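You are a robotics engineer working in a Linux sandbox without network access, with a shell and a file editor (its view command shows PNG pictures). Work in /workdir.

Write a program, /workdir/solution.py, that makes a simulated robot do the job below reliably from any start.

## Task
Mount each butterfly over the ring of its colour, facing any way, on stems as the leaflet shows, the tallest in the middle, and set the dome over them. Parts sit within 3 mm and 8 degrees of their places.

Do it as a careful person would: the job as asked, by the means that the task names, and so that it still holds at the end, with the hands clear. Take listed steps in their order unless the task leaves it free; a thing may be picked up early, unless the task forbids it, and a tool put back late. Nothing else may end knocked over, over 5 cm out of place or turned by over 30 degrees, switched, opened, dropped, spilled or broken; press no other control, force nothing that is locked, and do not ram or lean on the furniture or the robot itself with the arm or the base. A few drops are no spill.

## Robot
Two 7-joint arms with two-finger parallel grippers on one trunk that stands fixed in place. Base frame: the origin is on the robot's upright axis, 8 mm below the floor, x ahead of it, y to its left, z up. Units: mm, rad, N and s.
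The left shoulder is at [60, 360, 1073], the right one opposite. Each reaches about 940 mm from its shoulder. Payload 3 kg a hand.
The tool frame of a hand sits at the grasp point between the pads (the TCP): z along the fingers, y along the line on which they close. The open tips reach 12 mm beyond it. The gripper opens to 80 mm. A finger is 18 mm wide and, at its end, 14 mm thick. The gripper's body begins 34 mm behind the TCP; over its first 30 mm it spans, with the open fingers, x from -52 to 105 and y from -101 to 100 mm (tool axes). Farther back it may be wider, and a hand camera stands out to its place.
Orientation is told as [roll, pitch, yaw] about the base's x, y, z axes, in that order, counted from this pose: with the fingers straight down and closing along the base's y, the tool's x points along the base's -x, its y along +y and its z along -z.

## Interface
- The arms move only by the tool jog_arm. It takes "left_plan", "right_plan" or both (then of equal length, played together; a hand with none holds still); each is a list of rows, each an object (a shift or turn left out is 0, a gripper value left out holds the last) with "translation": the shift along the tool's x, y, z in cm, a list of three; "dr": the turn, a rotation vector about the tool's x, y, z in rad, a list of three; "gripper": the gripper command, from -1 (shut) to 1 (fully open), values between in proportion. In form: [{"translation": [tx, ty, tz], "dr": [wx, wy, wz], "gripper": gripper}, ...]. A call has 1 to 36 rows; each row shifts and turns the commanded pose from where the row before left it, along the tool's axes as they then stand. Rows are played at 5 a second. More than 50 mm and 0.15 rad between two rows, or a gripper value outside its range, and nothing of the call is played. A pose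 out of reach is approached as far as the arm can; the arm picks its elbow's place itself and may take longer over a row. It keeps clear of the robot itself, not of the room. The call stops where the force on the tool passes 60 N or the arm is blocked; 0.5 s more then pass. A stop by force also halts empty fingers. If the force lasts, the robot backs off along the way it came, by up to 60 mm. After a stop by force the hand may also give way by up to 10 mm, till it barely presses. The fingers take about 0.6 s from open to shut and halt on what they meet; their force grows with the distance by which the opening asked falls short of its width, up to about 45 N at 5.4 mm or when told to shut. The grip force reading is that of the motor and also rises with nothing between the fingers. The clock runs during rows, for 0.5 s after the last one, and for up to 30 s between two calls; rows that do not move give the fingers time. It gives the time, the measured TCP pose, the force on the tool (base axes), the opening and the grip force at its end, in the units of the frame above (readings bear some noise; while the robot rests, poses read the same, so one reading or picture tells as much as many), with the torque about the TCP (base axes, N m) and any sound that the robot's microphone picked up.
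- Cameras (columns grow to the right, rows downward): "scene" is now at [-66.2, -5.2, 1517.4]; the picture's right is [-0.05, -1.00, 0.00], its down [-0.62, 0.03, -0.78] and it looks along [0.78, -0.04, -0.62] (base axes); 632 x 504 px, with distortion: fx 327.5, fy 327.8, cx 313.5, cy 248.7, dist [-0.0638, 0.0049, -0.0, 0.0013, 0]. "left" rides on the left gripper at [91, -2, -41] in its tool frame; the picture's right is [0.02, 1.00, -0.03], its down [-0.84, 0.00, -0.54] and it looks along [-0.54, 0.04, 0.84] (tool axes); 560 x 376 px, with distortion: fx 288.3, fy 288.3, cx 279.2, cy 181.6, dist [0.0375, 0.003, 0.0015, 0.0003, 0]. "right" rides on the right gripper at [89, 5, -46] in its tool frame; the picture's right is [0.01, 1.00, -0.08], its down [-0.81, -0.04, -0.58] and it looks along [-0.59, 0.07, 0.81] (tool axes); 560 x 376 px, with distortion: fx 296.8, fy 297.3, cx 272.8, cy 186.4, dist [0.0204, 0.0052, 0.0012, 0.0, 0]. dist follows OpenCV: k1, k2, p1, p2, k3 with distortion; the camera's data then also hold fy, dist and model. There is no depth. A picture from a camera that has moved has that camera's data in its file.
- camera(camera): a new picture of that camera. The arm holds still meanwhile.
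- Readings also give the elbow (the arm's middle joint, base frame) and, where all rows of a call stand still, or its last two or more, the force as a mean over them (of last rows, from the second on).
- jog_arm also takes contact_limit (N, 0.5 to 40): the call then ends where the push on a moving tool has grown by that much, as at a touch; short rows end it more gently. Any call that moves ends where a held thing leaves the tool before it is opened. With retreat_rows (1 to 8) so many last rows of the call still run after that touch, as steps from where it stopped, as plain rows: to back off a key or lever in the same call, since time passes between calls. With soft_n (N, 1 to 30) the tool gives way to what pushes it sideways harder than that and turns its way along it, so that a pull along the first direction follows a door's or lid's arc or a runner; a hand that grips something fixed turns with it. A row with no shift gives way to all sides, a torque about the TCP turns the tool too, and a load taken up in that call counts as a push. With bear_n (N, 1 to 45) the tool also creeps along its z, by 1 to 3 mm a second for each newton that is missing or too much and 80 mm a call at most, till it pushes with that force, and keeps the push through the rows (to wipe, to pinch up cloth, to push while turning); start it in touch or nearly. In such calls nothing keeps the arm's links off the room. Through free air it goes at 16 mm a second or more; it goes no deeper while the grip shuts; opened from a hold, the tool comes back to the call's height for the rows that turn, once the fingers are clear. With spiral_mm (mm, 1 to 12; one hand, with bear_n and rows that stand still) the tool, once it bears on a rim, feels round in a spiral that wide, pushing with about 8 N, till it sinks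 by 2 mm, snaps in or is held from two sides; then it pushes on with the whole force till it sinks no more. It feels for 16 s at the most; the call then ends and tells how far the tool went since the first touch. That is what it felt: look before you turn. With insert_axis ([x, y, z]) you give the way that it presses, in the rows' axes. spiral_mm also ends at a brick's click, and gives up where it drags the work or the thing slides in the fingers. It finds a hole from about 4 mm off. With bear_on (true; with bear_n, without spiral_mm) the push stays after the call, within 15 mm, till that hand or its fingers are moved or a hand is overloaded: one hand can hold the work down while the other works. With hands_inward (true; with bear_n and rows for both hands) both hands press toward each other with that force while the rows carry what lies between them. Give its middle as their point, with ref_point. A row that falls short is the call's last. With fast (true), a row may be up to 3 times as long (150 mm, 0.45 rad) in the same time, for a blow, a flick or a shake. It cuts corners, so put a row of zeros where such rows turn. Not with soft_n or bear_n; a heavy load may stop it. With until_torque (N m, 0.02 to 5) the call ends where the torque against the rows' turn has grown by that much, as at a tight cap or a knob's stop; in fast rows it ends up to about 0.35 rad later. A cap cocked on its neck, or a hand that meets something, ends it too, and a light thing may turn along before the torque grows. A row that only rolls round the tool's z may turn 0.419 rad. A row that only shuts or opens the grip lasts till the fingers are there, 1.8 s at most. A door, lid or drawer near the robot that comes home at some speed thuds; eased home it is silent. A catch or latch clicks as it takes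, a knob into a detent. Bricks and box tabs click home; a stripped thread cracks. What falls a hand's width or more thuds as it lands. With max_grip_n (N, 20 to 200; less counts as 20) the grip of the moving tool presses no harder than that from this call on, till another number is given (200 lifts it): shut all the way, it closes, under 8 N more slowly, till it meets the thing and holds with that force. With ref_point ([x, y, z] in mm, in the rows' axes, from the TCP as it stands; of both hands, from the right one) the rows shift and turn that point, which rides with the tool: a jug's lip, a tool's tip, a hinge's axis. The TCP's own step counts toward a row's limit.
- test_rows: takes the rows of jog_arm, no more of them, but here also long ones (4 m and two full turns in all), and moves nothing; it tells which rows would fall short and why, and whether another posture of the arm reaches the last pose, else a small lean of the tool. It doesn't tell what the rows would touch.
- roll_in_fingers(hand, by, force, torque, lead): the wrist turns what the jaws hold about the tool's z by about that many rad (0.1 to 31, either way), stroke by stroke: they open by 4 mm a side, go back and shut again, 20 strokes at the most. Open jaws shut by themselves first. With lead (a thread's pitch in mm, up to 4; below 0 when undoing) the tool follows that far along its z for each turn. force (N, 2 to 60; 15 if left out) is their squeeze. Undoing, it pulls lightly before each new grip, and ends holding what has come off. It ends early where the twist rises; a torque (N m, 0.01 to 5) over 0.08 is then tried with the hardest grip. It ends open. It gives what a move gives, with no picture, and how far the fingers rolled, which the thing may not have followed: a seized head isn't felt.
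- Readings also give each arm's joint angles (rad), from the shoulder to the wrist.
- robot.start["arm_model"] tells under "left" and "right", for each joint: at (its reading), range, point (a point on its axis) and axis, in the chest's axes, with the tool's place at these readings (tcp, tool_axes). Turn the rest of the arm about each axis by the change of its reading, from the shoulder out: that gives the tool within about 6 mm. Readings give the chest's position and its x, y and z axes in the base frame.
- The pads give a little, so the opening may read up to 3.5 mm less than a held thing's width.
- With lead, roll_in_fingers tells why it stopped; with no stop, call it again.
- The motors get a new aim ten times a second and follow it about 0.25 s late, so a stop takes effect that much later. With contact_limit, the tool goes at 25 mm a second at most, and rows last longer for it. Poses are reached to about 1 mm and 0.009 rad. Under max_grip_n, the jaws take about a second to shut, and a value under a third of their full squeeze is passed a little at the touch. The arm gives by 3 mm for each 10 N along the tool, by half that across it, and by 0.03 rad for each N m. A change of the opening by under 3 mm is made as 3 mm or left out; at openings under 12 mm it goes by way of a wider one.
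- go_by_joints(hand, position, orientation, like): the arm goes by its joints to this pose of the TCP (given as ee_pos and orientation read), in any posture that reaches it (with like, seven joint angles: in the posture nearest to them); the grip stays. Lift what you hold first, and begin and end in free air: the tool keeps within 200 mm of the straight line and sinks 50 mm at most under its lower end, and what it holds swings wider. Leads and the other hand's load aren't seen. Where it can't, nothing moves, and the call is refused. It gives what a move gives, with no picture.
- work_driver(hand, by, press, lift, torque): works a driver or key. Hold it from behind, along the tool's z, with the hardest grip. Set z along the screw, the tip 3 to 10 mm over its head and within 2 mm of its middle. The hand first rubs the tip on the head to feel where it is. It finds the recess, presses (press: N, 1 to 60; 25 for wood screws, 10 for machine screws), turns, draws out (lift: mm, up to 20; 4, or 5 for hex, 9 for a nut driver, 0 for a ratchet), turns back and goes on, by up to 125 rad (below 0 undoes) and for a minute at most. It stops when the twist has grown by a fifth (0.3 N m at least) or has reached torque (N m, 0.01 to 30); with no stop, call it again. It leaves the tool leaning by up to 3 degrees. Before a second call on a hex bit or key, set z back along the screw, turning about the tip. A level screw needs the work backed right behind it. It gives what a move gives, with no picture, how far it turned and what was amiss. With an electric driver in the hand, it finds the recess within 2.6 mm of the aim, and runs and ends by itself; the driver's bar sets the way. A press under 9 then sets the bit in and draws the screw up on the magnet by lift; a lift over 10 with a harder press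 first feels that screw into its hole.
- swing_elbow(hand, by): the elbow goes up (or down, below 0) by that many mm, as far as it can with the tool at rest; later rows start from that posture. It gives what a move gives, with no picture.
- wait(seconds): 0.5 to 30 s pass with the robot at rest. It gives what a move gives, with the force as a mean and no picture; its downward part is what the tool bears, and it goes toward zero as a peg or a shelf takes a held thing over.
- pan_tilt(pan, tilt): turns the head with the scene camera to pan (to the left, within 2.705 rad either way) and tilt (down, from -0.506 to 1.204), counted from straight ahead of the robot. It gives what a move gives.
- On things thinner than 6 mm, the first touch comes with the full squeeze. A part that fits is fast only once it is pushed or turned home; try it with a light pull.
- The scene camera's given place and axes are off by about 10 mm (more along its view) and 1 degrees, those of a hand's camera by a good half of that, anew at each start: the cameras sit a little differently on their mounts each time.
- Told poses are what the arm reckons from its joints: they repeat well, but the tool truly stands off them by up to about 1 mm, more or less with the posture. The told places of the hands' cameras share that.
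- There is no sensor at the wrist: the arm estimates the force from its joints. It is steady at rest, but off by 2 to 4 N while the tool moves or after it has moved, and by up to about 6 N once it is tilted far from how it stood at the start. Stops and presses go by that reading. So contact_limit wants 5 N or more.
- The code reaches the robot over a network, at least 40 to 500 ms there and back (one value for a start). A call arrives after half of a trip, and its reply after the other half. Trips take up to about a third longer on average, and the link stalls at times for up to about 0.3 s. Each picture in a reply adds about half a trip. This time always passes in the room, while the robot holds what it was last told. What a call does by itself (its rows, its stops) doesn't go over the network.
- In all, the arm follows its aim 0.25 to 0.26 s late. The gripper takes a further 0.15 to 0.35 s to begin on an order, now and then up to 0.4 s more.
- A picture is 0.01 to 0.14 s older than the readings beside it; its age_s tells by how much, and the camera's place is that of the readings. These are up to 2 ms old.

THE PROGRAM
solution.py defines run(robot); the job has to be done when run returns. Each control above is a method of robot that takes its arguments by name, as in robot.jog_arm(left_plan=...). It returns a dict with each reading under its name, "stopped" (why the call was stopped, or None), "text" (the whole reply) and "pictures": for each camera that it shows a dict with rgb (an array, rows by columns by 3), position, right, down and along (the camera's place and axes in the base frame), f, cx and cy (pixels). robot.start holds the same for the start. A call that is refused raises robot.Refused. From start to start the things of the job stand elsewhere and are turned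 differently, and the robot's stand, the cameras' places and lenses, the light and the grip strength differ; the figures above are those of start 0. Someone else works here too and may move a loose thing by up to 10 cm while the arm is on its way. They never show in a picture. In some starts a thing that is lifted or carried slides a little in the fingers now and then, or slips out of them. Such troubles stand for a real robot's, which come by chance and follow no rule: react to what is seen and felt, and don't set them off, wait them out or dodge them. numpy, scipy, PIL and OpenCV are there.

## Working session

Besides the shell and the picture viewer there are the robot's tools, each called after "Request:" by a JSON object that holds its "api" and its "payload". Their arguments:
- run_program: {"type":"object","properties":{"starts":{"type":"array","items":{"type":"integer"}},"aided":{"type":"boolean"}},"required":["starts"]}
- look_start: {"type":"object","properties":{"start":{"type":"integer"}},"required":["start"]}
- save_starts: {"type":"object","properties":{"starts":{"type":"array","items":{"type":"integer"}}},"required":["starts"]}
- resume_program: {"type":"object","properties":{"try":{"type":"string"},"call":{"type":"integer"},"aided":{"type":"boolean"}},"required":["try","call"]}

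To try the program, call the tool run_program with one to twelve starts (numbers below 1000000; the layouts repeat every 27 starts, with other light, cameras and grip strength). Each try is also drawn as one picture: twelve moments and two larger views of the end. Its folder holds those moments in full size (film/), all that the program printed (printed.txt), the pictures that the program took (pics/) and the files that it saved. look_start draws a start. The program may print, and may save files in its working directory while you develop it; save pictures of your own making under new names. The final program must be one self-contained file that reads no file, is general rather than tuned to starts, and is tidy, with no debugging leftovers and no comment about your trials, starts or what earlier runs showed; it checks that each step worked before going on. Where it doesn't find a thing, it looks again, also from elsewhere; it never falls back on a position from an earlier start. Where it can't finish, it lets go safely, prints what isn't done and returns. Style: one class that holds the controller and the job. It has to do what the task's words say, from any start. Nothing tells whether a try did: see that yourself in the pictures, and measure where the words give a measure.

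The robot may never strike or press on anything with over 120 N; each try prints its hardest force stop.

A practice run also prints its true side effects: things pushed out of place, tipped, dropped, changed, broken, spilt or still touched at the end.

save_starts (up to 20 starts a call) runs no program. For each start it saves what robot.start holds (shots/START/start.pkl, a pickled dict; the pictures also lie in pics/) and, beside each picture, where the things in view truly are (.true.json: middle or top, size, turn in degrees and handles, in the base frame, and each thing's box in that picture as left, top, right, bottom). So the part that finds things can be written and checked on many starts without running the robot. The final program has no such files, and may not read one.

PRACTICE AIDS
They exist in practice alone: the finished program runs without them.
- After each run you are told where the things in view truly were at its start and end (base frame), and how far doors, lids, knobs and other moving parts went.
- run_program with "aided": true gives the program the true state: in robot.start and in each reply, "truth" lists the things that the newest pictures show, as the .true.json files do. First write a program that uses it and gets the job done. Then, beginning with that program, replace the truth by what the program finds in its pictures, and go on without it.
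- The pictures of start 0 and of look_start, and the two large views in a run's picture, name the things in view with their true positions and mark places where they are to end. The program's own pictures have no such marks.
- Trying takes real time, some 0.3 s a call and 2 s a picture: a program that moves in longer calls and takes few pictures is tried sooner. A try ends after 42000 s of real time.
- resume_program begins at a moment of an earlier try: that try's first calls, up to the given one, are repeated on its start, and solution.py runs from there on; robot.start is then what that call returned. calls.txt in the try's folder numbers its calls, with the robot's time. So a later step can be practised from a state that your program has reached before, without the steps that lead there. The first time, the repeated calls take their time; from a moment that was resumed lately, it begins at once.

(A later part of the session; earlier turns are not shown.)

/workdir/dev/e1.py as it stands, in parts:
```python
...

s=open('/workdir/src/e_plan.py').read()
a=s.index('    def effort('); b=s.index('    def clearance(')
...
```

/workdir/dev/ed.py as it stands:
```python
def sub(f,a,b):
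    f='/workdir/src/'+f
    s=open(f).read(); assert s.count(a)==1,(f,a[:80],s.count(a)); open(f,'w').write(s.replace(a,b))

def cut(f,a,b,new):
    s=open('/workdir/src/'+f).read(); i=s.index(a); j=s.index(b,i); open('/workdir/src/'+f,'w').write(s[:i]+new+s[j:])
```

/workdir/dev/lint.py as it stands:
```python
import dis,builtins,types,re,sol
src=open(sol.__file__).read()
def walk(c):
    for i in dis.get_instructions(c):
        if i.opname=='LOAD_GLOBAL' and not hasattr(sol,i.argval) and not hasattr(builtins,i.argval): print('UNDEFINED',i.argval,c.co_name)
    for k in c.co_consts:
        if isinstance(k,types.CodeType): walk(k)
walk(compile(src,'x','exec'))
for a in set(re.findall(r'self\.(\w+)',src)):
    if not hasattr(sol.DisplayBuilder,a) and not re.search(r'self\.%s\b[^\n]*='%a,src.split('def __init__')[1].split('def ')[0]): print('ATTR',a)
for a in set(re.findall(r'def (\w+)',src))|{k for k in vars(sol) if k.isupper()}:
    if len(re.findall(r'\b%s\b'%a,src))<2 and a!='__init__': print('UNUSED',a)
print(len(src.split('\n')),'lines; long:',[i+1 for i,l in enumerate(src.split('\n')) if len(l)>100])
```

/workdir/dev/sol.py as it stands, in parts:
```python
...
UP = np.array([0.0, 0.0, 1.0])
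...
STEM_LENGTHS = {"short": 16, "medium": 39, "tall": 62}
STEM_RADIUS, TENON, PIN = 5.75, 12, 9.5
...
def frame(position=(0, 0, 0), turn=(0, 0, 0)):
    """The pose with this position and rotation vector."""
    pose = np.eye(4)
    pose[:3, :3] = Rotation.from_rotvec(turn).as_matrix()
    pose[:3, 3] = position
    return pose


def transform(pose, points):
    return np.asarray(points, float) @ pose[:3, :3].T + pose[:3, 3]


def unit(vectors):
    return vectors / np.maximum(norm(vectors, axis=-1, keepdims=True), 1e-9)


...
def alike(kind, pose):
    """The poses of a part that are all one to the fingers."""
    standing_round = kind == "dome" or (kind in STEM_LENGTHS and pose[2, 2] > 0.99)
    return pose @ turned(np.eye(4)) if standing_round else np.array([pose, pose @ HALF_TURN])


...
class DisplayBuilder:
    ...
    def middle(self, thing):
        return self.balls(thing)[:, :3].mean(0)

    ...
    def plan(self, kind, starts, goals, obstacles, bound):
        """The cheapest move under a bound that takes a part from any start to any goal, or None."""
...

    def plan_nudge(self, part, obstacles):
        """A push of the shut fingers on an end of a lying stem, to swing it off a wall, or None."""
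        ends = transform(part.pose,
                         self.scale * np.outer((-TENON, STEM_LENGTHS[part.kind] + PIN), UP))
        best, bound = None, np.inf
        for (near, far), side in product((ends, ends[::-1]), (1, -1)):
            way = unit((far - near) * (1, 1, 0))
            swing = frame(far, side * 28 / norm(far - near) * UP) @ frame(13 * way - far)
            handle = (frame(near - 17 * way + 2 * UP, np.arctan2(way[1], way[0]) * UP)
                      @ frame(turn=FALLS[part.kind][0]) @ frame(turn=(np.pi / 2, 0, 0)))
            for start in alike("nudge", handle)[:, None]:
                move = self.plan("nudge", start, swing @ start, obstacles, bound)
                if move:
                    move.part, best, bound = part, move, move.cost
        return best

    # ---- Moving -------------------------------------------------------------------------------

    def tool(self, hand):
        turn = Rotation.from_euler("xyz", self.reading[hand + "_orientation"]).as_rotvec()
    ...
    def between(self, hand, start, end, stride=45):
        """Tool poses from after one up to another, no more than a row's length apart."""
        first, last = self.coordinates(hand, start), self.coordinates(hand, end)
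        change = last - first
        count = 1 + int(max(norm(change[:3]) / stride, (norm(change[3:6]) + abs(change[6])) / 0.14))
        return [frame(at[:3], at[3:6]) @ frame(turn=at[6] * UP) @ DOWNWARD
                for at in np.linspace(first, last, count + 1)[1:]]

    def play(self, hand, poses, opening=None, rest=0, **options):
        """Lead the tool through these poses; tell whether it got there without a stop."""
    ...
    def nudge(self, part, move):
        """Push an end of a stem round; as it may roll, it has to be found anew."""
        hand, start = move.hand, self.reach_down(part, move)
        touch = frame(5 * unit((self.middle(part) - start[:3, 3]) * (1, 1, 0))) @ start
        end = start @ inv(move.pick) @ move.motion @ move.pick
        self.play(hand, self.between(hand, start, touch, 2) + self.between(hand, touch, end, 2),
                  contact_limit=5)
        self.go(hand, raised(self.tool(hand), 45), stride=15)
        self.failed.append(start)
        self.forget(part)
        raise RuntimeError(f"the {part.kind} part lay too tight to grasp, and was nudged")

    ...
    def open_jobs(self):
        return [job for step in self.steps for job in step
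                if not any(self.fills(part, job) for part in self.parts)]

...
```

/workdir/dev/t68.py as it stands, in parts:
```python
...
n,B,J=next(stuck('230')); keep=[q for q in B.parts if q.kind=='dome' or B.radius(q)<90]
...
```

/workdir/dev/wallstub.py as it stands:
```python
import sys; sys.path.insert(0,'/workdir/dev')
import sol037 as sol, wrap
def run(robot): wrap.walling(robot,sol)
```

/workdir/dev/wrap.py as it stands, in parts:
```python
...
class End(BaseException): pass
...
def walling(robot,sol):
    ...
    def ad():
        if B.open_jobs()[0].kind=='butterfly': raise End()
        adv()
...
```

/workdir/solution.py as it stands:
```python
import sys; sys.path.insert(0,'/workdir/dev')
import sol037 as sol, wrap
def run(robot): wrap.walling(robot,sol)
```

Request:
{"api": "run_program", "payload": {"starts": [230,232], "aided": true}}

```text
start 230: the program ran to its end; ended at 2810 s after 806 calls; force stops 0; side effects: none; picture: runs/037_start230/film.png
truly, at the start (base frame, mm): tall brass stem middle [809.0, -267.0, 874.0], turned -104.0 degrees; enamel butterfly middle [737.0, -250.0, 849.0], turned -94.0 degrees; medium brass stem middle [753.0, -394.0, 860.0], turned -167.0 degrees; enamel butterfly middle [694.0, -118.0, 849.0], turned -112.0 degrees; short brass stem middle [827.0, -111.0, 849.0], turned -3.0 degrees; enamel butterfly middle [718.0, -327.0, 849.0], turned -118.0 degrees; medium brass stem middle [819.0, -226.0, 862.0], turned -134.0 degrees; enamel butterfly middle [656.0, -271.0, 849.0], turned -97.0 degrees; short brass stem middle [759.0, -440.0, 837.0], turned -86.0 degrees; enamel butterfly middle [756.0, -174.0, 849.0], turned -92.0 degrees; medium brass stem middle [798.0, -308.0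, 862.0], turned -72.0 degrees; enamel butterfly middle [675.0, -194.0, 849.0], turned -110.0 degrees; short brass stem middle [843.0, -325.0, 837.0], turned -71.0 degrees; enamel butterfly middle [637.0, -347.0, 849.0], turned -100.0 degrees; display dome middle [865.0, 294.0, 902.0], turned -18.0 degrees; butterfly plinth middle [797.0, 9.0, 842.0], turned -104.0 degrees
truly, at the end (base frame, mm): tall brass stem middle [797.0, 10.0, 881.0], turned -46.0 degrees; enamel butterfly middle [797.0, 10.0, 926.0], turned -140.0 degrees; medium brass stem middle [786.0, -38.0, 870.0], turned -146.0 degrees; enamel butterfly middle [786.0, -38.0, 903.0], turned -100.0 degrees; enamel butterfly middle [718.0, -327.0, 849.0], turned -119.0 degrees; medium brass stem middle [761.0, 44.0, 870.0], turned 27.0 degrees; enamel butterfly middle [845.0, 24.0, 903.0], turned -160.0 degrees; short brass stem middle [750.0, -4.0, 858.0], turned -55.0 degrees; enamel butterfly middle [810.0, 59.0, 880.0], turned -130.0 degrees; medium brass stem middle [845.0, 24.0, 870.0], turned -72.0 degrees; enamel butterfly middle [761.0, 44.0, 903.0], turned -161.0 degrees; short brass stem middle [770.0, -329.0, 836.0], turned -171.0 degrees; enamel butterfly middle [750.0, -4.0, 880.0], turned -160.0 degrees; display dome middle [865.0, 294.0, 902.0], turned -18.0 degrees
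truly, parts that move: curling wand switch turns from 0 (shut) to 50 (open) degrees: -0 at the start, -0 to -0 on the way, -0 at the end; roller drawer slides from 0 (shut) to 240 (open) mm: 43.9 at the start, 43.9 to 43.9 on the way, 43.9 at the end; wide middle drawer slides from 0 (shut) to 240 (open) mm: 0 at the start, 0 to 0 on the way, 0 at the end
Trouble: laid medium 11
Trouble: laid tall 7
Trouble: the fingers can't get down to the medium part
Trouble: the tall part left the fingers
Trouble: laid short 6
Trouble: laid short 19
([52.0, -306.0, -16.0], 21) [-173.0] -> ([54.0, -313.0, -17.0], -165.0)
Trouble: the short part lay too tight to grasp, and was nudged
([55.0, -315.0, -16.0], 30) [-165.0] -> ([55.0, -325.0, -17.0], -169.0)
Trouble: the short part lay too tight to grasp, and was nudged
([56.0, -325.0, -16.0], 26) [-169.0] -> ([56.0, -335.0, -17.0], -171.0)
Trouble: the short part lay too tight to grasp, and was nudged
Trouble: the short stem of the yellow ring can't be reached
Trouble: the short stem of the yellow ring can't be reached
Trouble: the butterfly part left the fingers
Trouble: the short stem of the yellow ring can't be reached
Trouble: the short stem of the yellow ring can't be reached
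Trouble: the short stem of the yellow ring can't be reached
Trouble: the short stem of the yellow ring can't be reached
Trouble: the short stem of the yellow ring can't be reached
Trouble: the short stem of the yellow ring can't be reached
Trouble: the fingers didn't close on the short part
Trouble: the short stem of the yellow ring can't be reached
Trouble: the short stem of the yellow ring can't be reached
Not done: short stem of the yellow ring, yellow butterfly, dome

start 232: the program ran to its end; ended at 2024 s after 591 calls; force stops 0; side effects: none; picture: runs/037_start232/film.png
truly, at the start (base frame, mm): tall brass stem middle [811.0, -253.0, 869.0], turned -61.0 degrees; enamel butterfly middle [737.0, -243.0, 845.0], turned -88.0 degrees; medium brass stem middle [765.0, -374.0, 856.0], turned 112.0 degrees; enamel butterfly middle [681.0, -114.0, 845.0], turned -106.0 degrees; short brass stem middle [779.0, -129.0, 844.0], turned -172.0 degrees; enamel butterfly middle [657.0, -272.0, 845.0], turned -91.0 degrees; medium brass stem middle [794.0, -227.0, 856.0], turned 146.0 degrees; enamel butterfly middle [646.0, -350.0, 845.0], turned -94.0 degrees; short brass stem middle [732.0, -368.0, 844.0], turned 67.0 degrees; enamel butterfly middle [749.0, -164.0, 845.0], turned -86.0 degrees; medium brass stem middle [805.0, -295.0, 858.0], turned 116.0 degrees; enamel butterfly middle [726.0, -322.0, 845.0], turned -113.0 degrees; short brass stem middle [643.0, -35.0, 833.0], turned -151.0 degrees; enamel butterfly middle [669.0, -193.0, 845.0], turned -114.0 degrees; display dome middle [824.0, 248.0, 898.0], turned -33.0 degrees; butterfly plinth middle [771.0, 25.0, 837.0], turned -98.0 degrees
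truly, at the end (base frame, mm): tall brass stem middle [771.0, 25.0, 877.0], turned -153.0 degrees; enamel butterfly middle [771.0, 26.0, 923.0], turned -140.0 degrees; medium brass stem middle [818.0, 44.0, 866.0], turned 111.0 degrees; enamel butterfly middle [764.0, -26.0, 899.0], turned -149.0 degrees; short brass stem middle [810.0, -6.0, 854.0], turned -162.0 degrees; enamel butterfly middle [810.0, -6.0, 876.0], turned -150.0 degrees; medium brass stem middle [764.0, -25.0, 866.0], turned -157.0 degrees; enamel butterfly middle [818.0, 44.0, 899.0], turned -150.0 degrees; short brass stem middle [785.0, -272.0, 831.0], turned -161.0 degrees; enamel butterfly middle [748.0, -164.0, 845.0], turned -133.0 degrees; medium brass stem middle [773.0, -312.0, 831.0], turned -17.0 degrees; enamel butterfly middle [725.0, -322.0, 845.0], turned -113.0 degrees; short brass stem middle [724.0, 7.0, 854.0], turned -124.0 degrees; enamel butterfly middle [724.0, 7.0, 876.0], turned -10.0 degrees; display dome middle [824.0, 248.0, 898.0], turned -33.0 degrees
truly, parts that move: curling wand switch turns from 0 (shut) to 50 (open) degrees: -0 at the start, -0 to -0 on the way, -0 at the end; roller drawer slides from 0 (shut) to 240 (open) mm: 33.9 at the start, 33.9 to 33.9 on the way, 33.9 at the end
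Trouble: laid medium 12
Trouble: laid tall 7
Trouble: the medium stem of the purple ring can't be reached
Trouble: the medium stem of the purple ring can't be reached
Trouble: laid short 24
Trouble: laid short 21
Trouble: the fingers can't get down to the short part
([53.0, -374.0, -16.0], -24) [148.0] -> ([57.0, -367.0, -16.0], 142.0)
Trouble: the short part lay too tight to grasp, and was nudged
([56.0, -224.0, -17.0], 24) [-165.0] -> ([58.0, -233.0, -16.0], -166.0)
Trouble: the short part lay too tight to grasp, and was nudged
([57.0, -365.0, -16.0], 31) [142.0] -> ([56.0, -367.0, -17.0], 142.0)
Trouble: the short part is turned otherwise than it seemed
([58.0, -233.0, -16.0], 24) [-166.0] -> ([58.0, -243.0, -17.0], -165.0)
Trouble: the short part lay too tight to grasp, and was nudged
([58.0, -244.0, -16.0], 25) [-165.0] -> ([57.0, -253.0, -17.0], -163.0)
Trouble: the short part lay too tight to grasp, and was nudged
Trouble: the short stem of the white ring can't be reached
Trouble: the short stem of the white ring can't be reached
Trouble: the tall part left the fingers
Trouble: the medium stem of the purple ring can't be reached
Trouble: the medium stem of the purple ring can't be reached
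Trouble: the short stem of the orange ring isn't plainly seen in its place
([58.0, -253.0, -16.0], 27) [-163.0] -> ([59.0, -263.0, -16.0], -165.0)
Trouble: the short part lay too tight to grasp, and was nudged
([59.0, -265.0, -16.0], 24) [-165.0] -> ([58.0, -275.0, -16.0], -163.0)
Trouble: the short part lay too tight to grasp, and was nudged
([58.0, -275.0, -16.0], 27) [-163.0] -> ([58.0, -287.0, -16.0], -161.0)
Trouble: the short part lay too tight to grasp, and was nudged
Not done: medium stem of the purple ring, short stem of the white ring, white butterfly, purple butterfly, dome
```

```bash
cd /workdir/runs; grep -v -E "fit|slide|inhand|TRUE|planned|lower|held w|DONE" 037_start232/trace.txt | cut -c1-190 | sed -n 5,62p; grep -n -m3 NUDGE 037_start230/trace.txt
```

```text
[28 61] survey ['medium stem of the green ring', 'medium stem of the red ring', 'medium stem of the purple ring', 'tall stem of the blue ring'] [770.9  24.9 847.7] 1.016 missing [] owrbypg
[28 61] TAKE medium  right RELAY cost 7.5 [(60, -90), (-30, 69)] [  77.9 -307.    -7.8]
[38 103]   FORGET medium [  57.7 -287.3    6.1]
[38 103] !! advance RuntimeError('laid medium 12')
[47 118] detect 1 medium 4 (60,) m[57, -289, -15]L:182
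[47 118] TAKE medium  right  cost 1.2 [(-25, 30), (-25, 30)] [  50.8 -389.2   -9.7]
[62 175] TAKE medium  right  cost 0.5 [(-15, -30), (-15, 30)] [  58.4 -241.6   -9.7]
[77 199] TAKE tall  right RELAY cost 2.8 [(65, 220), (-25, 88)] [  77.9 -265.1   -7.8]
[88 227]   FORGET tall [  51.2 -130.1    6.3]
[88 227] !! advance RuntimeError('laid tall 7')
[97 244] detect 1 tall 4 (60,) t[54, -130, -16]L:239
[97 244]   FORGET medium [  56.9 -288.5  -15.3]
[105 288] detect 1 medium 4 (60,) m[58, -287, -16]L:188
[105 288] !! advance RuntimeError("the medium stem of the purple ring can't be reached")
[109 319]   FORGET medium [  57.6 -287.3  -16. ]
[117 364] detect 1 medium 4 (60,) m[57, -287, -16]L:182
[117 364] !! advance RuntimeError("the medium stem of the purple ring can't be reached")
[121 389] TAKE short  right RELAY cost 4.8 [(65, 170), (-25, 58)] [-115.7  -76.   -21.8]
[132 419]   FORGET short [  55.6 -368.3    1.4]
[132 419] !! advance RuntimeError('laid short 24')
[141 434] detect 1 short 4 (60,) s[54, -368, -16]L:142
[141 434] TAKE short  right RELAY cost 4.0 [(65, -110), (-25, 103)] [  16.8 -388.4   -9.7]
[153 486]   FORGET short [  52.9 -217.8    6.2]
[153 486] !! advance RuntimeError('laid short 21')
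[162 502] detect 1 short 4 (60,) s[53, -218, -17]L:140
[162 502] TAKE short  right  cost 1.4 [(-15, 20), (-15, 30)] [  28.9 -148.5   -9.7]
[177 548] TAKE short  right RELAY cost 4.4 [(0, 58), (0, 0)] [  53.7 -367.6  -16. ]
[182 585]   play right [ -0.1  -1.3 -14.1   0.1  -0.3  -0. ] stopped in row 9 (right hand): the force on the tool changed by as much as  11.8 [-1.5, 1.8, 1.5]
[182 585] !! take RuntimeError("the fingers can't get down to the short part")
[187 592] NUDGE short right 3.4 [ 0.1  0.2 -0.  -0.6]
[194 637]   FORGET short [  56.4 -367.7  -16. ]
[195 637] !! advance RuntimeError('the short part lay too tight to grasp, and was nudged')
[204 655] detect 1 short 4 (60,) s[53, -371, -16]L:120
[204 655] NUDGE short right 6.6 [ 0.  -0.1  0.   0.3]
[211 702]   FORGET short [  54.3 -217.3  -16.7]
[212 702] !! advance RuntimeError('the short part lay too tight to grasp, and was nudged')
[221 717]   FORGET butterfly [   4.7 -187.6  -14. ]
[221 717] detect 1 butterfly 4 (60,) b[5, -187, -14]:195
[221 717] detect 1 short 4 (60,) s[55, -227, -16]L:142
[221 717] NUDGE short right 7.8 [ 0.1  0.1 -0.  -0.7]
[226 756] !! advance RuntimeError('the short part is turned otherwise than it seemed')
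[231 765] NUDGE short right 9.4 [-0.   0.2  0.   0.3]
[238 811]   FORGET short [  54.7 -226.3  -16. ]
[239 811] !! advance RuntimeError('the short part lay too tight to grasp, and was nudged')
[248 827] detect 1 short 4 (60,) s[55, -237, -16]L:136
[248 827] NUDGE short right 8.2 [-0.   0.2  0.   0.3]
[255 873]   FORGET short [  54.6 -236.8  -16. ]
[256 873] !! advance RuntimeError('the short part lay too tight to grasp, and was nudged')
[265 888] detect 1 short 4 (60,) s[54, -247, -16]L:141
[265 888]   FORGET short [  58.2 -360.4  -16.2]
[273 933] detect 1 short 4 (60,) s[52, -370, -16]L:117
[273 933]   FORGET short [  54.2 -247.3  -16. ]
[281 968] detect 1 short 4 (60,) s[54, -247, -16]L:146
[281 968] !! advance RuntimeError("the short stem of the white ring can't be reached")
[285 998]   FORGET short [  52.2 -370.3  -16. ]
[293 1043] detect 1 short 4 (60,) s[57, -361, -16]L:153
[293 1043]   FORGET short [  53.6 -247.5  -16. ]
[301 1080] detect 1 short 4 (60,) s[55, -247, -16]L:141
171:[291 909] NUDGE short right 6.7 [-0.  -0.   0.   0.1]
184:[311 980] NUDGE short right 10.6 [-0.   0.2  0.   0.3]
195:[328 1042] NUDGE short right 9.0 [-0.1  0.3  0.   0.2]
```

```bash
cd /workdir/dev; cat > /tmp/e.py <<'E'
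import sys; sys.path.insert(0,'/workdir/dev')
from ed import *
s=open('/workdir/src/e_plan.py').read(); i=s.index('    def plan_nudge')
open('/workdir/src/e_plan.py','w').write(s[:i]+'''    def plan_nudge(self, part, obstacles):
        """A push of the shut fingers that ploughs an end of a lying stem off a wall, or None."""
        ends = transform(part.pose,
                         self.scale * np.outer((-TENON, STEM_LENGTHS[part.kind] + PIN), UP))
        fingers = alike("nudge", frame((-17, 0, 2), (0, 1.57, 0)) @ frame(turn=(1.57, 0, 0)))
        for slant in (0.35, 0.2, 0.05):
            best, bound = None, np.inf
            for (near, far), side, finger in product((ends, ends[::-1]), (1, -1), fingers[:, None]):
                end = frame(near, np.arctan2(*(far - near)[1::-1]) * UP)
                move = self.plan("nudge", end @ frame(turn=side * slant * UP) @ finger,
                                 end @ frame((20, 10 * side, 0), side * 0.5 * UP) @ finger,
                                 obstacles, bound)
                if move:
                    move.part, best, bound = part, move, move.cost
            if best:
                return best
        return None

''')
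sub('g_job.py','''        touch = frame(5 * unit((self.middle(part) - start[:3, 3]) * (1, 1, 0))) @ start
''','')
sub('g_job.py','''        self.play(hand, self.between(hand, start, touch, 2) + self.between(hand, touch, end, 2),
                  contact_limit=5)
''','''        self.play(hand, self.between(hand, start, end, 2), contact_limit=5)
''')
s=open('wrap.py').read()
s=s.replace("if B.open_jobs()[0].kind=='butterfly': raise End()","if B.open_jobs()[0].kind=='butterfly' or len(B.stalls)>2: raise End()")
open('wrap.py','w').write(s)
E
python /tmp/e.py; sh ../mk.sh; cp sol.py sol038.py; sed 's/sol037/sol038/' wallstub.py > ../solution.py;  (python t68.py short tall > /tmp/o1 & python t68.py medium > /tmp/o2; wait); cat /tmp/o1 /tmp/o2
```

```text
1677 lines; long: []
short pin in 0:end1.2 1.5:end1.7 3:- 6:nud2.3 9:nud5.3 12:nud3.7 18:nud4.6 26:nud10.2 30:nud12.6 57
short tenon in 0:end2.3 1.5:end1.6 3:- 6:nud2.0 9:nud5.0 12:nud3.9 18:nud5.8 26:nud11.9 30:pin1.1 56
tall pin in 0:- 1.5:- 3:nud1.7 6:nud2.6 9:nud3.1 12:nud8.3 18:tal1.1 26:tal5.9 30:tal10.3 41
tall tenon in 0:- 1.5:- 3:nud1.6 6:nud2.4 9:nud5.7 12:pin1.2 18:tal1.1 26:tal2.9 30:tal6.5 39
medium pin in 0:end1.1 1.5:end1.7 3:- 6:nud4.7 9:nud4.4 12:nud3.6 18:nud11.7 26:ten5.7 30:med1.4 36
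medium tenon in 0:end2.3 1.5:end1.6 3:- 6:nud4.4 9:nud4.0 12:nud3.7 18:pin1.3 26:med0.9 30:med2.8 34
```

Request:
{"api": "run_program", "payload": {"starts": [230,232], "aided": true}}

```text
start 230: the program ran to its end; ended at 1052 s after 353 calls; force stops 0; side effects: none; picture: runs/038_start230/film.png
truly, at the start (base frame, mm): tall brass stem middle [809.0, -267.0, 874.0], turned -104.0 degrees; enamel butterfly middle [737.0, -250.0, 849.0], turned -94.0 degrees; medium brass stem middle [753.0, -394.0, 860.0], turned -167.0 degrees; enamel butterfly middle [694.0, -118.0, 849.0], turned -112.0 degrees; short brass stem middle [827.0, -111.0, 849.0], turned -3.0 degrees; enamel butterfly middle [718.0, -327.0, 849.0], turned -118.0 degrees; medium brass stem middle [819.0, -226.0, 862.0], turned -134.0 degrees; enamel butterfly middle [656.0, -271.0, 849.0], turned -97.0 degrees; short brass stem middle [759.0, -440.0, 837.0], turned -86.0 degrees; enamel butterfly middle [756.0, -174.0, 849.0], turned -92.0 degrees; medium brass stem middle [798.0, -308.0, 862.0], turned -72.0 degrees; enamel butterfly middle [675.0, -194.0, 849.0], turned -110.0 degrees; short brass stem middle [843.0, -325.0, 837.0], turned -71.0 degrees; enamel butterfly middle [637.0, -347.0, 849.0], turned -100.0 degrees; display dome middle [865.0, 294.0, 902.0], turned -18.0 degrees; butterfly plinth middle [797.0, 9.0, 842.0], turned -104.0 degrees
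truly, at the end (base frame, mm): tall brass stem middle [798.0, 10.0, 881.0], turned -84.0 degrees; enamel butterfly middle [737.0, -250.0, 849.0], turned -94.0 degrees; medium brass stem middle [786.0, -39.0, 870.0], turned -147.0 degrees; enamel butterfly middle [694.0, -118.0, 849.0], turned -112.0 degrees; short brass stem middle [810.0, 58.0, 858.0], turned -106.0 degrees; enamel butterfly middle [718.0, -327.0, 849.0], turned -118.0 degrees; medium brass stem middle [762.0, 44.0, 870.0], turned -59.0 degrees; enamel butterfly middle [656.0, -271.0, 849.0], turned -97.0 degrees; short brass stem middle [834.0, -26.0, 858.0], turned -45.0 degrees; enamel butterfly middle [756.0, -174.0, 849.0], turned -92.0 degrees; medium brass stem middle [846.0, 23.0, 870.0], turned -72.0 degrees; enamel butterfly middle [675.0, -194.0, 849.0], turned -110.0 degrees; short brass stem middle [750.0, -5.0, 858.0], turned -91.0 degrees; enamel butterfly middle [637.0, -347.0, 849.0], turned -100.0 degrees; display dome middle [865.0, 294.0, 902.0], turned -18.0 degrees; butterfly plinth middle [798.0, 9.0, 842.0], turned -104.0 degrees
truly, parts that move: curling wand switch turns from 0 (shut) to 50 (open) degrees: -0 at the start, -0 to -0 on the way, -0 at the end; roller drawer slides from 0 (shut) to 240 (open) mm: 43.9 at the start, 43.9 to 43.9 on the way, 43.9 at the end; wide middle drawer slides from 0 (shut) to 240 (open) mm: 0 at the start, 0 to 0 on the way, 0 at the end
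Trouble: laid medium 7
Trouble: the medium part left the fingers
Trouble: the medium part left the fingers
Trouble: laid short 14
Trouble: the short part isn't where it was seen
([57.0, -377.0, -16.0], 14) [178.0] -> ([57.0, -393.0, -17.0], -169.0)
Trouble: the short part lay too tight to grasp, and was nudged
Trouble: the fingers didn't close on the short part
Trouble: the fingers didn't close on the short part
stems done

start 232: the program ran to its end; ended at 1891 s after 563 calls; force stops 0; side effects: none; picture: runs/038_start232/film.png
truly, at the start (base frame, mm): tall brass stem middle [811.0, -253.0, 869.0], turned -61.0 degrees; enamel butterfly middle [737.0, -243.0, 845.0], turned -88.0 degrees; medium brass stem middle [765.0, -374.0, 856.0], turned 112.0 degrees; enamel butterfly middle [681.0, -114.0, 845.0], turned -106.0 degrees; short brass stem middle [779.0, -129.0, 844.0], turned -172.0 degrees; enamel butterfly middle [657.0, -272.0, 845.0], turned -91.0 degrees; medium brass stem middle [794.0, -227.0, 856.0], turned 146.0 degrees; enamel butterfly middle [646.0, -350.0, 845.0], turned -94.0 degrees; short brass stem middle [732.0, -368.0, 844.0], turned 67.0 degrees; enamel butterfly middle [749.0, -164.0, 845.0], turned -86.0 degrees; medium brass stem middle [805.0, -295.0, 858.0], turned 116.0 degrees; enamel butterfly middle [726.0, -322.0, 845.0], turned -113.0 degrees; short brass stem middle [643.0, -35.0, 833.0], turned -151.0 degrees; enamel butterfly middle [669.0, -193.0, 845.0], turned -114.0 degrees; display dome middle [824.0, 248.0, 898.0], turned -33.0 degrees; butterfly plinth middle [771.0, 25.0, 837.0], turned -98.0 degrees
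truly, at the end (base frame, mm): tall brass stem middle [772.0, 25.0, 877.0], turned 173.0 degrees; enamel butterfly middle [737.0, -243.0, 845.0], turned -88.0 degrees; medium brass stem middle [818.0, 44.0, 866.0], turned 112.0 degrees; enamel butterfly middle [681.0, -114.0, 845.0], turned -106.0 degrees; enamel butterfly middle [657.0, -272.0, 845.0], turned -91.0 degrees; medium brass stem middle [765.0, -25.0, 866.0], turned -154.0 degrees; enamel butterfly middle [646.0, -350.0, 845.0], turned -94.0 degrees; short brass stem middle [811.0, -6.0, 854.0], turned 124.0 degrees; enamel butterfly middle [687.0, -66.0, 837.0], turned -100.0 degrees; medium brass stem middle [733.0, 55.0, 866.0], turned 67.0 degrees; enamel butterfly middle [726.0, -322.0, 845.0], turned -113.0 degrees; short brass stem middle [804.0, -144.0, 831.0], turned 149.0 degrees; enamel butterfly middle [669.0, -193.0, 845.0], turned -114.0 degrees; display dome middle [824.0, 248.0, 898.0], turned -33.0 degrees
truly, parts that move: curling wand switch turns from 0 (shut) to 50 (open) degrees: -0 at the start, -0 to -0 on the way, -0 at the end; roller drawer slides from 0 (shut) to 240 (open) mm: 33.9 at the start, 33.9 to 33.9 on the way, 33.9 at the end; wide middle drawer slides from 0 (shut) to 240 (open) mm: 0 at the start, 0 to 0 on the way, 0 at the end
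Trouble: laid medium 14
Trouble: laid tall 7
([51.0, -306.0, -16.0], 13) [4.0] -> ([53.0, -322.0, -17.0], 16.0)
Trouble: the medium part lay too tight to grasp, and was nudged
([55.0, -159.0, -16.0], -7) [165.0] -> ([56.0, -141.0, -17.0], 156.0)
Trouble: the tall part lay too tight to grasp, and was nudged
Trouble: the fingers can't get down to the tall part
([55.0, -143.0, -16.0], -16) [156.0] -> ([58.0, -126.0, -17.0], 146.0)
Trouble: the tall part lay too tight to grasp, and was nudged
Trouble: laid short 6
Trouble: laid short 16
Trouble: the short stem of the yellow ring isn't plainly seen in its place
([58.0, -375.0, -16.0], -7) [165.0] -> ([56.0, -358.0, -17.0], 152.0)
Trouble: the short part lay too tight to grasp, and was nudged
([56.0, -359.0, -16.0], -21) [152.0] -> ([56.0, -339.0, -16.0], 149.0)
Trouble: the short part lay too tight to grasp, and was nudged
([55.0, -339.0, -16.0], -24) [149.0] -> ([55.0, -320.0, -16.0], 148.0)
Trouble: the short part lay too tight to grasp, and was nudged
([54.0, -320.0, -16.0], -25) [148.0] -> ([56.0, -301.0, -16.0], 148.0)
Trouble: the short part lay too tight to grasp, and was nudged
([54.0, -301.0, -16.0], -25) [148.0] -> ([55.0, -282.0, -16.0], 148.0)
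Trouble: the short part lay too tight to grasp, and was nudged
([55.0, -282.0, -16.0], -25) [148.0] -> ([56.0, -262.0, -17.0], 149.0)
Trouble: the short part lay too tight to grasp, and was nudged
([55.0, -262.0, -16.0], -24) [149.0] -> ([55.0, -243.0, -17.0], 148.0)
Trouble: the short part lay too tight to grasp, and was nudged
([55.0, -243.0, -16.0], -25) [148.0] -> ([56.0, -224.0, -17.0], 147.0)
Trouble: the short part lay too tight to grasp, and was nudged
([54.0, -224.0, -16.0], -26) [147.0] -> ([56.0, -204.0, -17.0], 148.0)
Trouble: the short part lay too tight to grasp, and was nudged
([54.0, -204.0, -16.0], -25) [148.0] -> ([55.0, -198.0, -17.0], 148.0)
Trouble: the short part lay too tight to grasp, and was nudged
([54.0, -199.0, -16.0], -26) [148.0] -> ([56.0, -178.0, -16.0], 151.0)
Trouble: the short part lay too tight to grasp, and was nudged
([55.0, -179.0, -16.0], -22) [151.0] -> ([56.0, -160.0, -16.0], 149.0)
Trouble: the short part lay too tight to grasp, and was nudged
Not done: short stem of the white ring, yellow butterfly, white butterfly, orange butterfly, green butterfly, red butterfly, purple butterfly, blue butterfly, dome
```

```bash
cd /workdir/dev; cat > /tmp/e.py <<'E'
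import sys; sys.path.insert(0,'/workdir/dev')
from ed import *
sub('e_plan.py','for slant in (0.35, 0.2, 0.05):','for aside, slant in product((22, 13), (0.3, 0.15, 0)):')
sub('e_plan.py','frame((20, 10 * side, 0), side * 0.5 * UP)','frame((17, side * aside, 0), side * 0.45 * UP)')
E
python /tmp/e.py; sh ../mk.sh; cp sol.py sol039.py; sed 's/sol037/sol039/' wallstub.py > ../solution.py; grep -v -E "slide|inhand|TRUE|planned|lower|held w|fit plinth" ../runs/038_start230/trace.txt | sed -n '/laid short/,$p' | cut -c1-190 | head -50
```

```text
1677 lines; long: []
[182 503] !! advance RuntimeError('laid short 14')
[191 519] detect 1 short 4 (60,) s[55, -370, -16]L:118
[191 519] TAKE short  right RELAY cost 9.3 [(55, 150), (-35, 59)] [ 125.5 -313.4  -21.1]
[195 551]   fit short 0.65 [0, 43] d [-0.1  0.3  0. ] [0. 0. 0.]
[195 551]   FORGET short [ 124.1 -312.4  -21.1]
[195 551] !! close_in RuntimeError("the short part isn't where it was seen")
[204 570] detect 1 short 4 (60,) s[125, -313, -21]:112
[204 570] TAKE short  right  cost 0.5 [(-15, 40), (-15, 20)] [ 125.4 -312.7  -21.3]
[208 591]   fit short 0.65 [62, 68] d [-0.1  0.2  0. ] [0. 0. 0.]
[213 599]   fit short 0.53 [10] d [-0.   0.4  0.2] [-0. -0. -0.]
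[219 609]   DONE short stem of the orange ring
[219 609] TAKE short  right  cost 4.5 [(-20, 30), (-20, 70)] [  71.9 -443.8  -21.4]
[223 615]   fit short 0.74 [63, 64] d [0.6 0.4 0. ] [0. 0. 0.]
[228 624]   fit short 0.66 [27] d [-0.1  0.1  0.1] [ 0.1 -0.   0. ]
[234 634]   DONE short stem of the yellow ring
[234 634] NUDGE short right 0.9 [ 0.1  0.2 -0.  -0.4]
[238 670]   fit short 0.83 [64, 66] d [ 0.7 -0.1  0. ] [ 1.4  0.  -0. ]
[238 670]   fit short 0.82 [64, 66] d [-0. -0.  0.] [-0.1  0.   0. ]
[241 678]   FORGET short [  55.6 -368.   -16. ]
[242 678] !! advance RuntimeError('the short part lay too tight to grasp, and was nudged')
[251 693] detect 1 short 4 (60,) s[54, -389, -16]L:136
[251 693] TAKE short  right RELAY cost 0.4 [(0, 10), (0, 71)] [  53.8 -388.6  -15.9]
[255 729]   fit short 0.55 [68, 73] d [-0.   0.1  0. ] [ 0.7  0.  -0. ]
[255 729]   fit short 0.53 [68, 73] d [-0.  0.  0.] [ 0.1  0.  -0. ]
[257 733]   play right [-0.1  0.6 -3.8  0.2  0.   0. ] stopped in row 5 (right hand): the force on the tool changed by as much as  45.9 [0.3, -0.6, 0.0]
[264 747] TAKE short  left RELAY cost 6.5 [(-20, -19), (-20, -59)] [-76.4 -99.  -15.9]
[270 793]   fit short 0.46 [65, 55] d [-1.8  0.7  0. ] [-0.9 -0.   0. ]
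[270 793]   fit short 0.48 [65, 55] d [-0.8  0.2  0. ] [ 0.1  0.  -0. ]
[272 797]   play left [-1.5 -0.1 -6.3  0.1  0.  -0.3] stopped in row 5 (left hand): the force on the tool changed by as much as w 23.9 [-2.2, 0.0, -1.9]
[274 800]   FORGET short [-78.1 -98.9 -15.9]
[274 800] !! take RuntimeError("the fingers didn't close on the short part")
[284 824] detect 1 short 4 (60,) s[-76, -98, -16]L:145
[284 824] TAKE short  right RELAY cost 7.5 [(20, 163), (20, -80)] [-75.9 -97.7 -16. ]
[288 860]   fit short 0.69 [66, 67] d [ 0.2 -0.2  0. ] [ 0.1  0.  -0. ]
[288 860]   fit short 0.73 [66, 67] d [-0.  0.  0.] [-0.1  0.   0. ]
[290 865]   play right [ 2.4 -0.1 -5.9  0.4  0.1  0.1] stopped in row 6 (right hand): the force on the tool changed by as much as  23.2 [0.2, 0.0, -0.8]
[292 868]   FORGET short [-75.7 -97.8 -16. ]
[292 868] !! take RuntimeError("the fingers didn't close on the short part")
[301 886] detect 1 short 4 (60,) s[-75, -99, -16]L:151
[301 886] TAKE short  left RELAY cost 6.9 [(-20, -18), (-20, -59)] [-74.8 -99.4 -16. ]
[307 929]   fit short 0.44 [64, 57] d [-1.3 -0.   0. ] [-1.5  0.   0. ]
[307 929]   fit short 0.45 [64, 57] d [-1.   0.3  0. ] [-0.1  0.   0. ]
[309 934]   play left [-1.8  0.1 -4.4  0.1  0.   0.2] stopped in row 6 (left hand): the force on the tool changed by as much as w 23.2 [0.4, 0.6, -0.5]
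[317 949] TAKE short  left RELAY cost 17.0 [(20, -59), (20, 100)] [-84.2  95.  -15.9]
[321 983]   fit short 0.61 [67, 67] d [-0.2 -0.   0. ] [ 0.4 -0.  -0. ]
[321 983]   fit short 0.59 [67, 67] d [ 0. -0.  0.] [ 0.1 -0.  -0. ]
[323 988]   play left [ 0.7  0.3 -2.8 -0.   0.2  0.3] stopped in row 6 (left hand): the force on the tool changed by as much as w 23.2 [2.6, 1.2, 1.5]
[330 1005] TAKE short  left  cost 6.5 [(-25, -80), (65, -230)] [-76.4  84.6 -15.9]
[334 1020]   fit short 0.38 [65, 51] d [ 0.2 -0.6  0. ] [ 0.2  0.  -0. ]
[334 1020]   fit short 0.41 [66, 52] d [ 0.3 -0.8  0. ] [-1.1 -0.   0. ]
```

```bash
cd /workdir; ls; cat solution.py; wc -l src/*; cat mk.sh
```

```text
dev
mk.sh
pics
runs
shots
solution.py
src
start0
tab.py
import sys; sys.path.insert(0,'/workdir/dev')
import sol039 as sol, wrap
def run(robot): wrap.walling(robot,sol)
  335 src/a_head.py
   84 src/b_more.py
  174 src/c_see.py
  224 src/d_find.py
  245 src/e_plan.py
  125 src/f_move.py
  489 src/g_job.py
 1676 total
cd /workdir; cat src/*.py > dev/sol.py; python -m py_compile dev/sol.py || exit 1
if [ "$1" = final ]; then cp dev/sol.py solution.py; else cat > solution.py <<'F'
import sys; sys.path.insert(0,'/workdir/dev')
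import sol, wrap
def run(robot): wrap.main(robot,sol)
F
fi
cd dev; python lint.py
```

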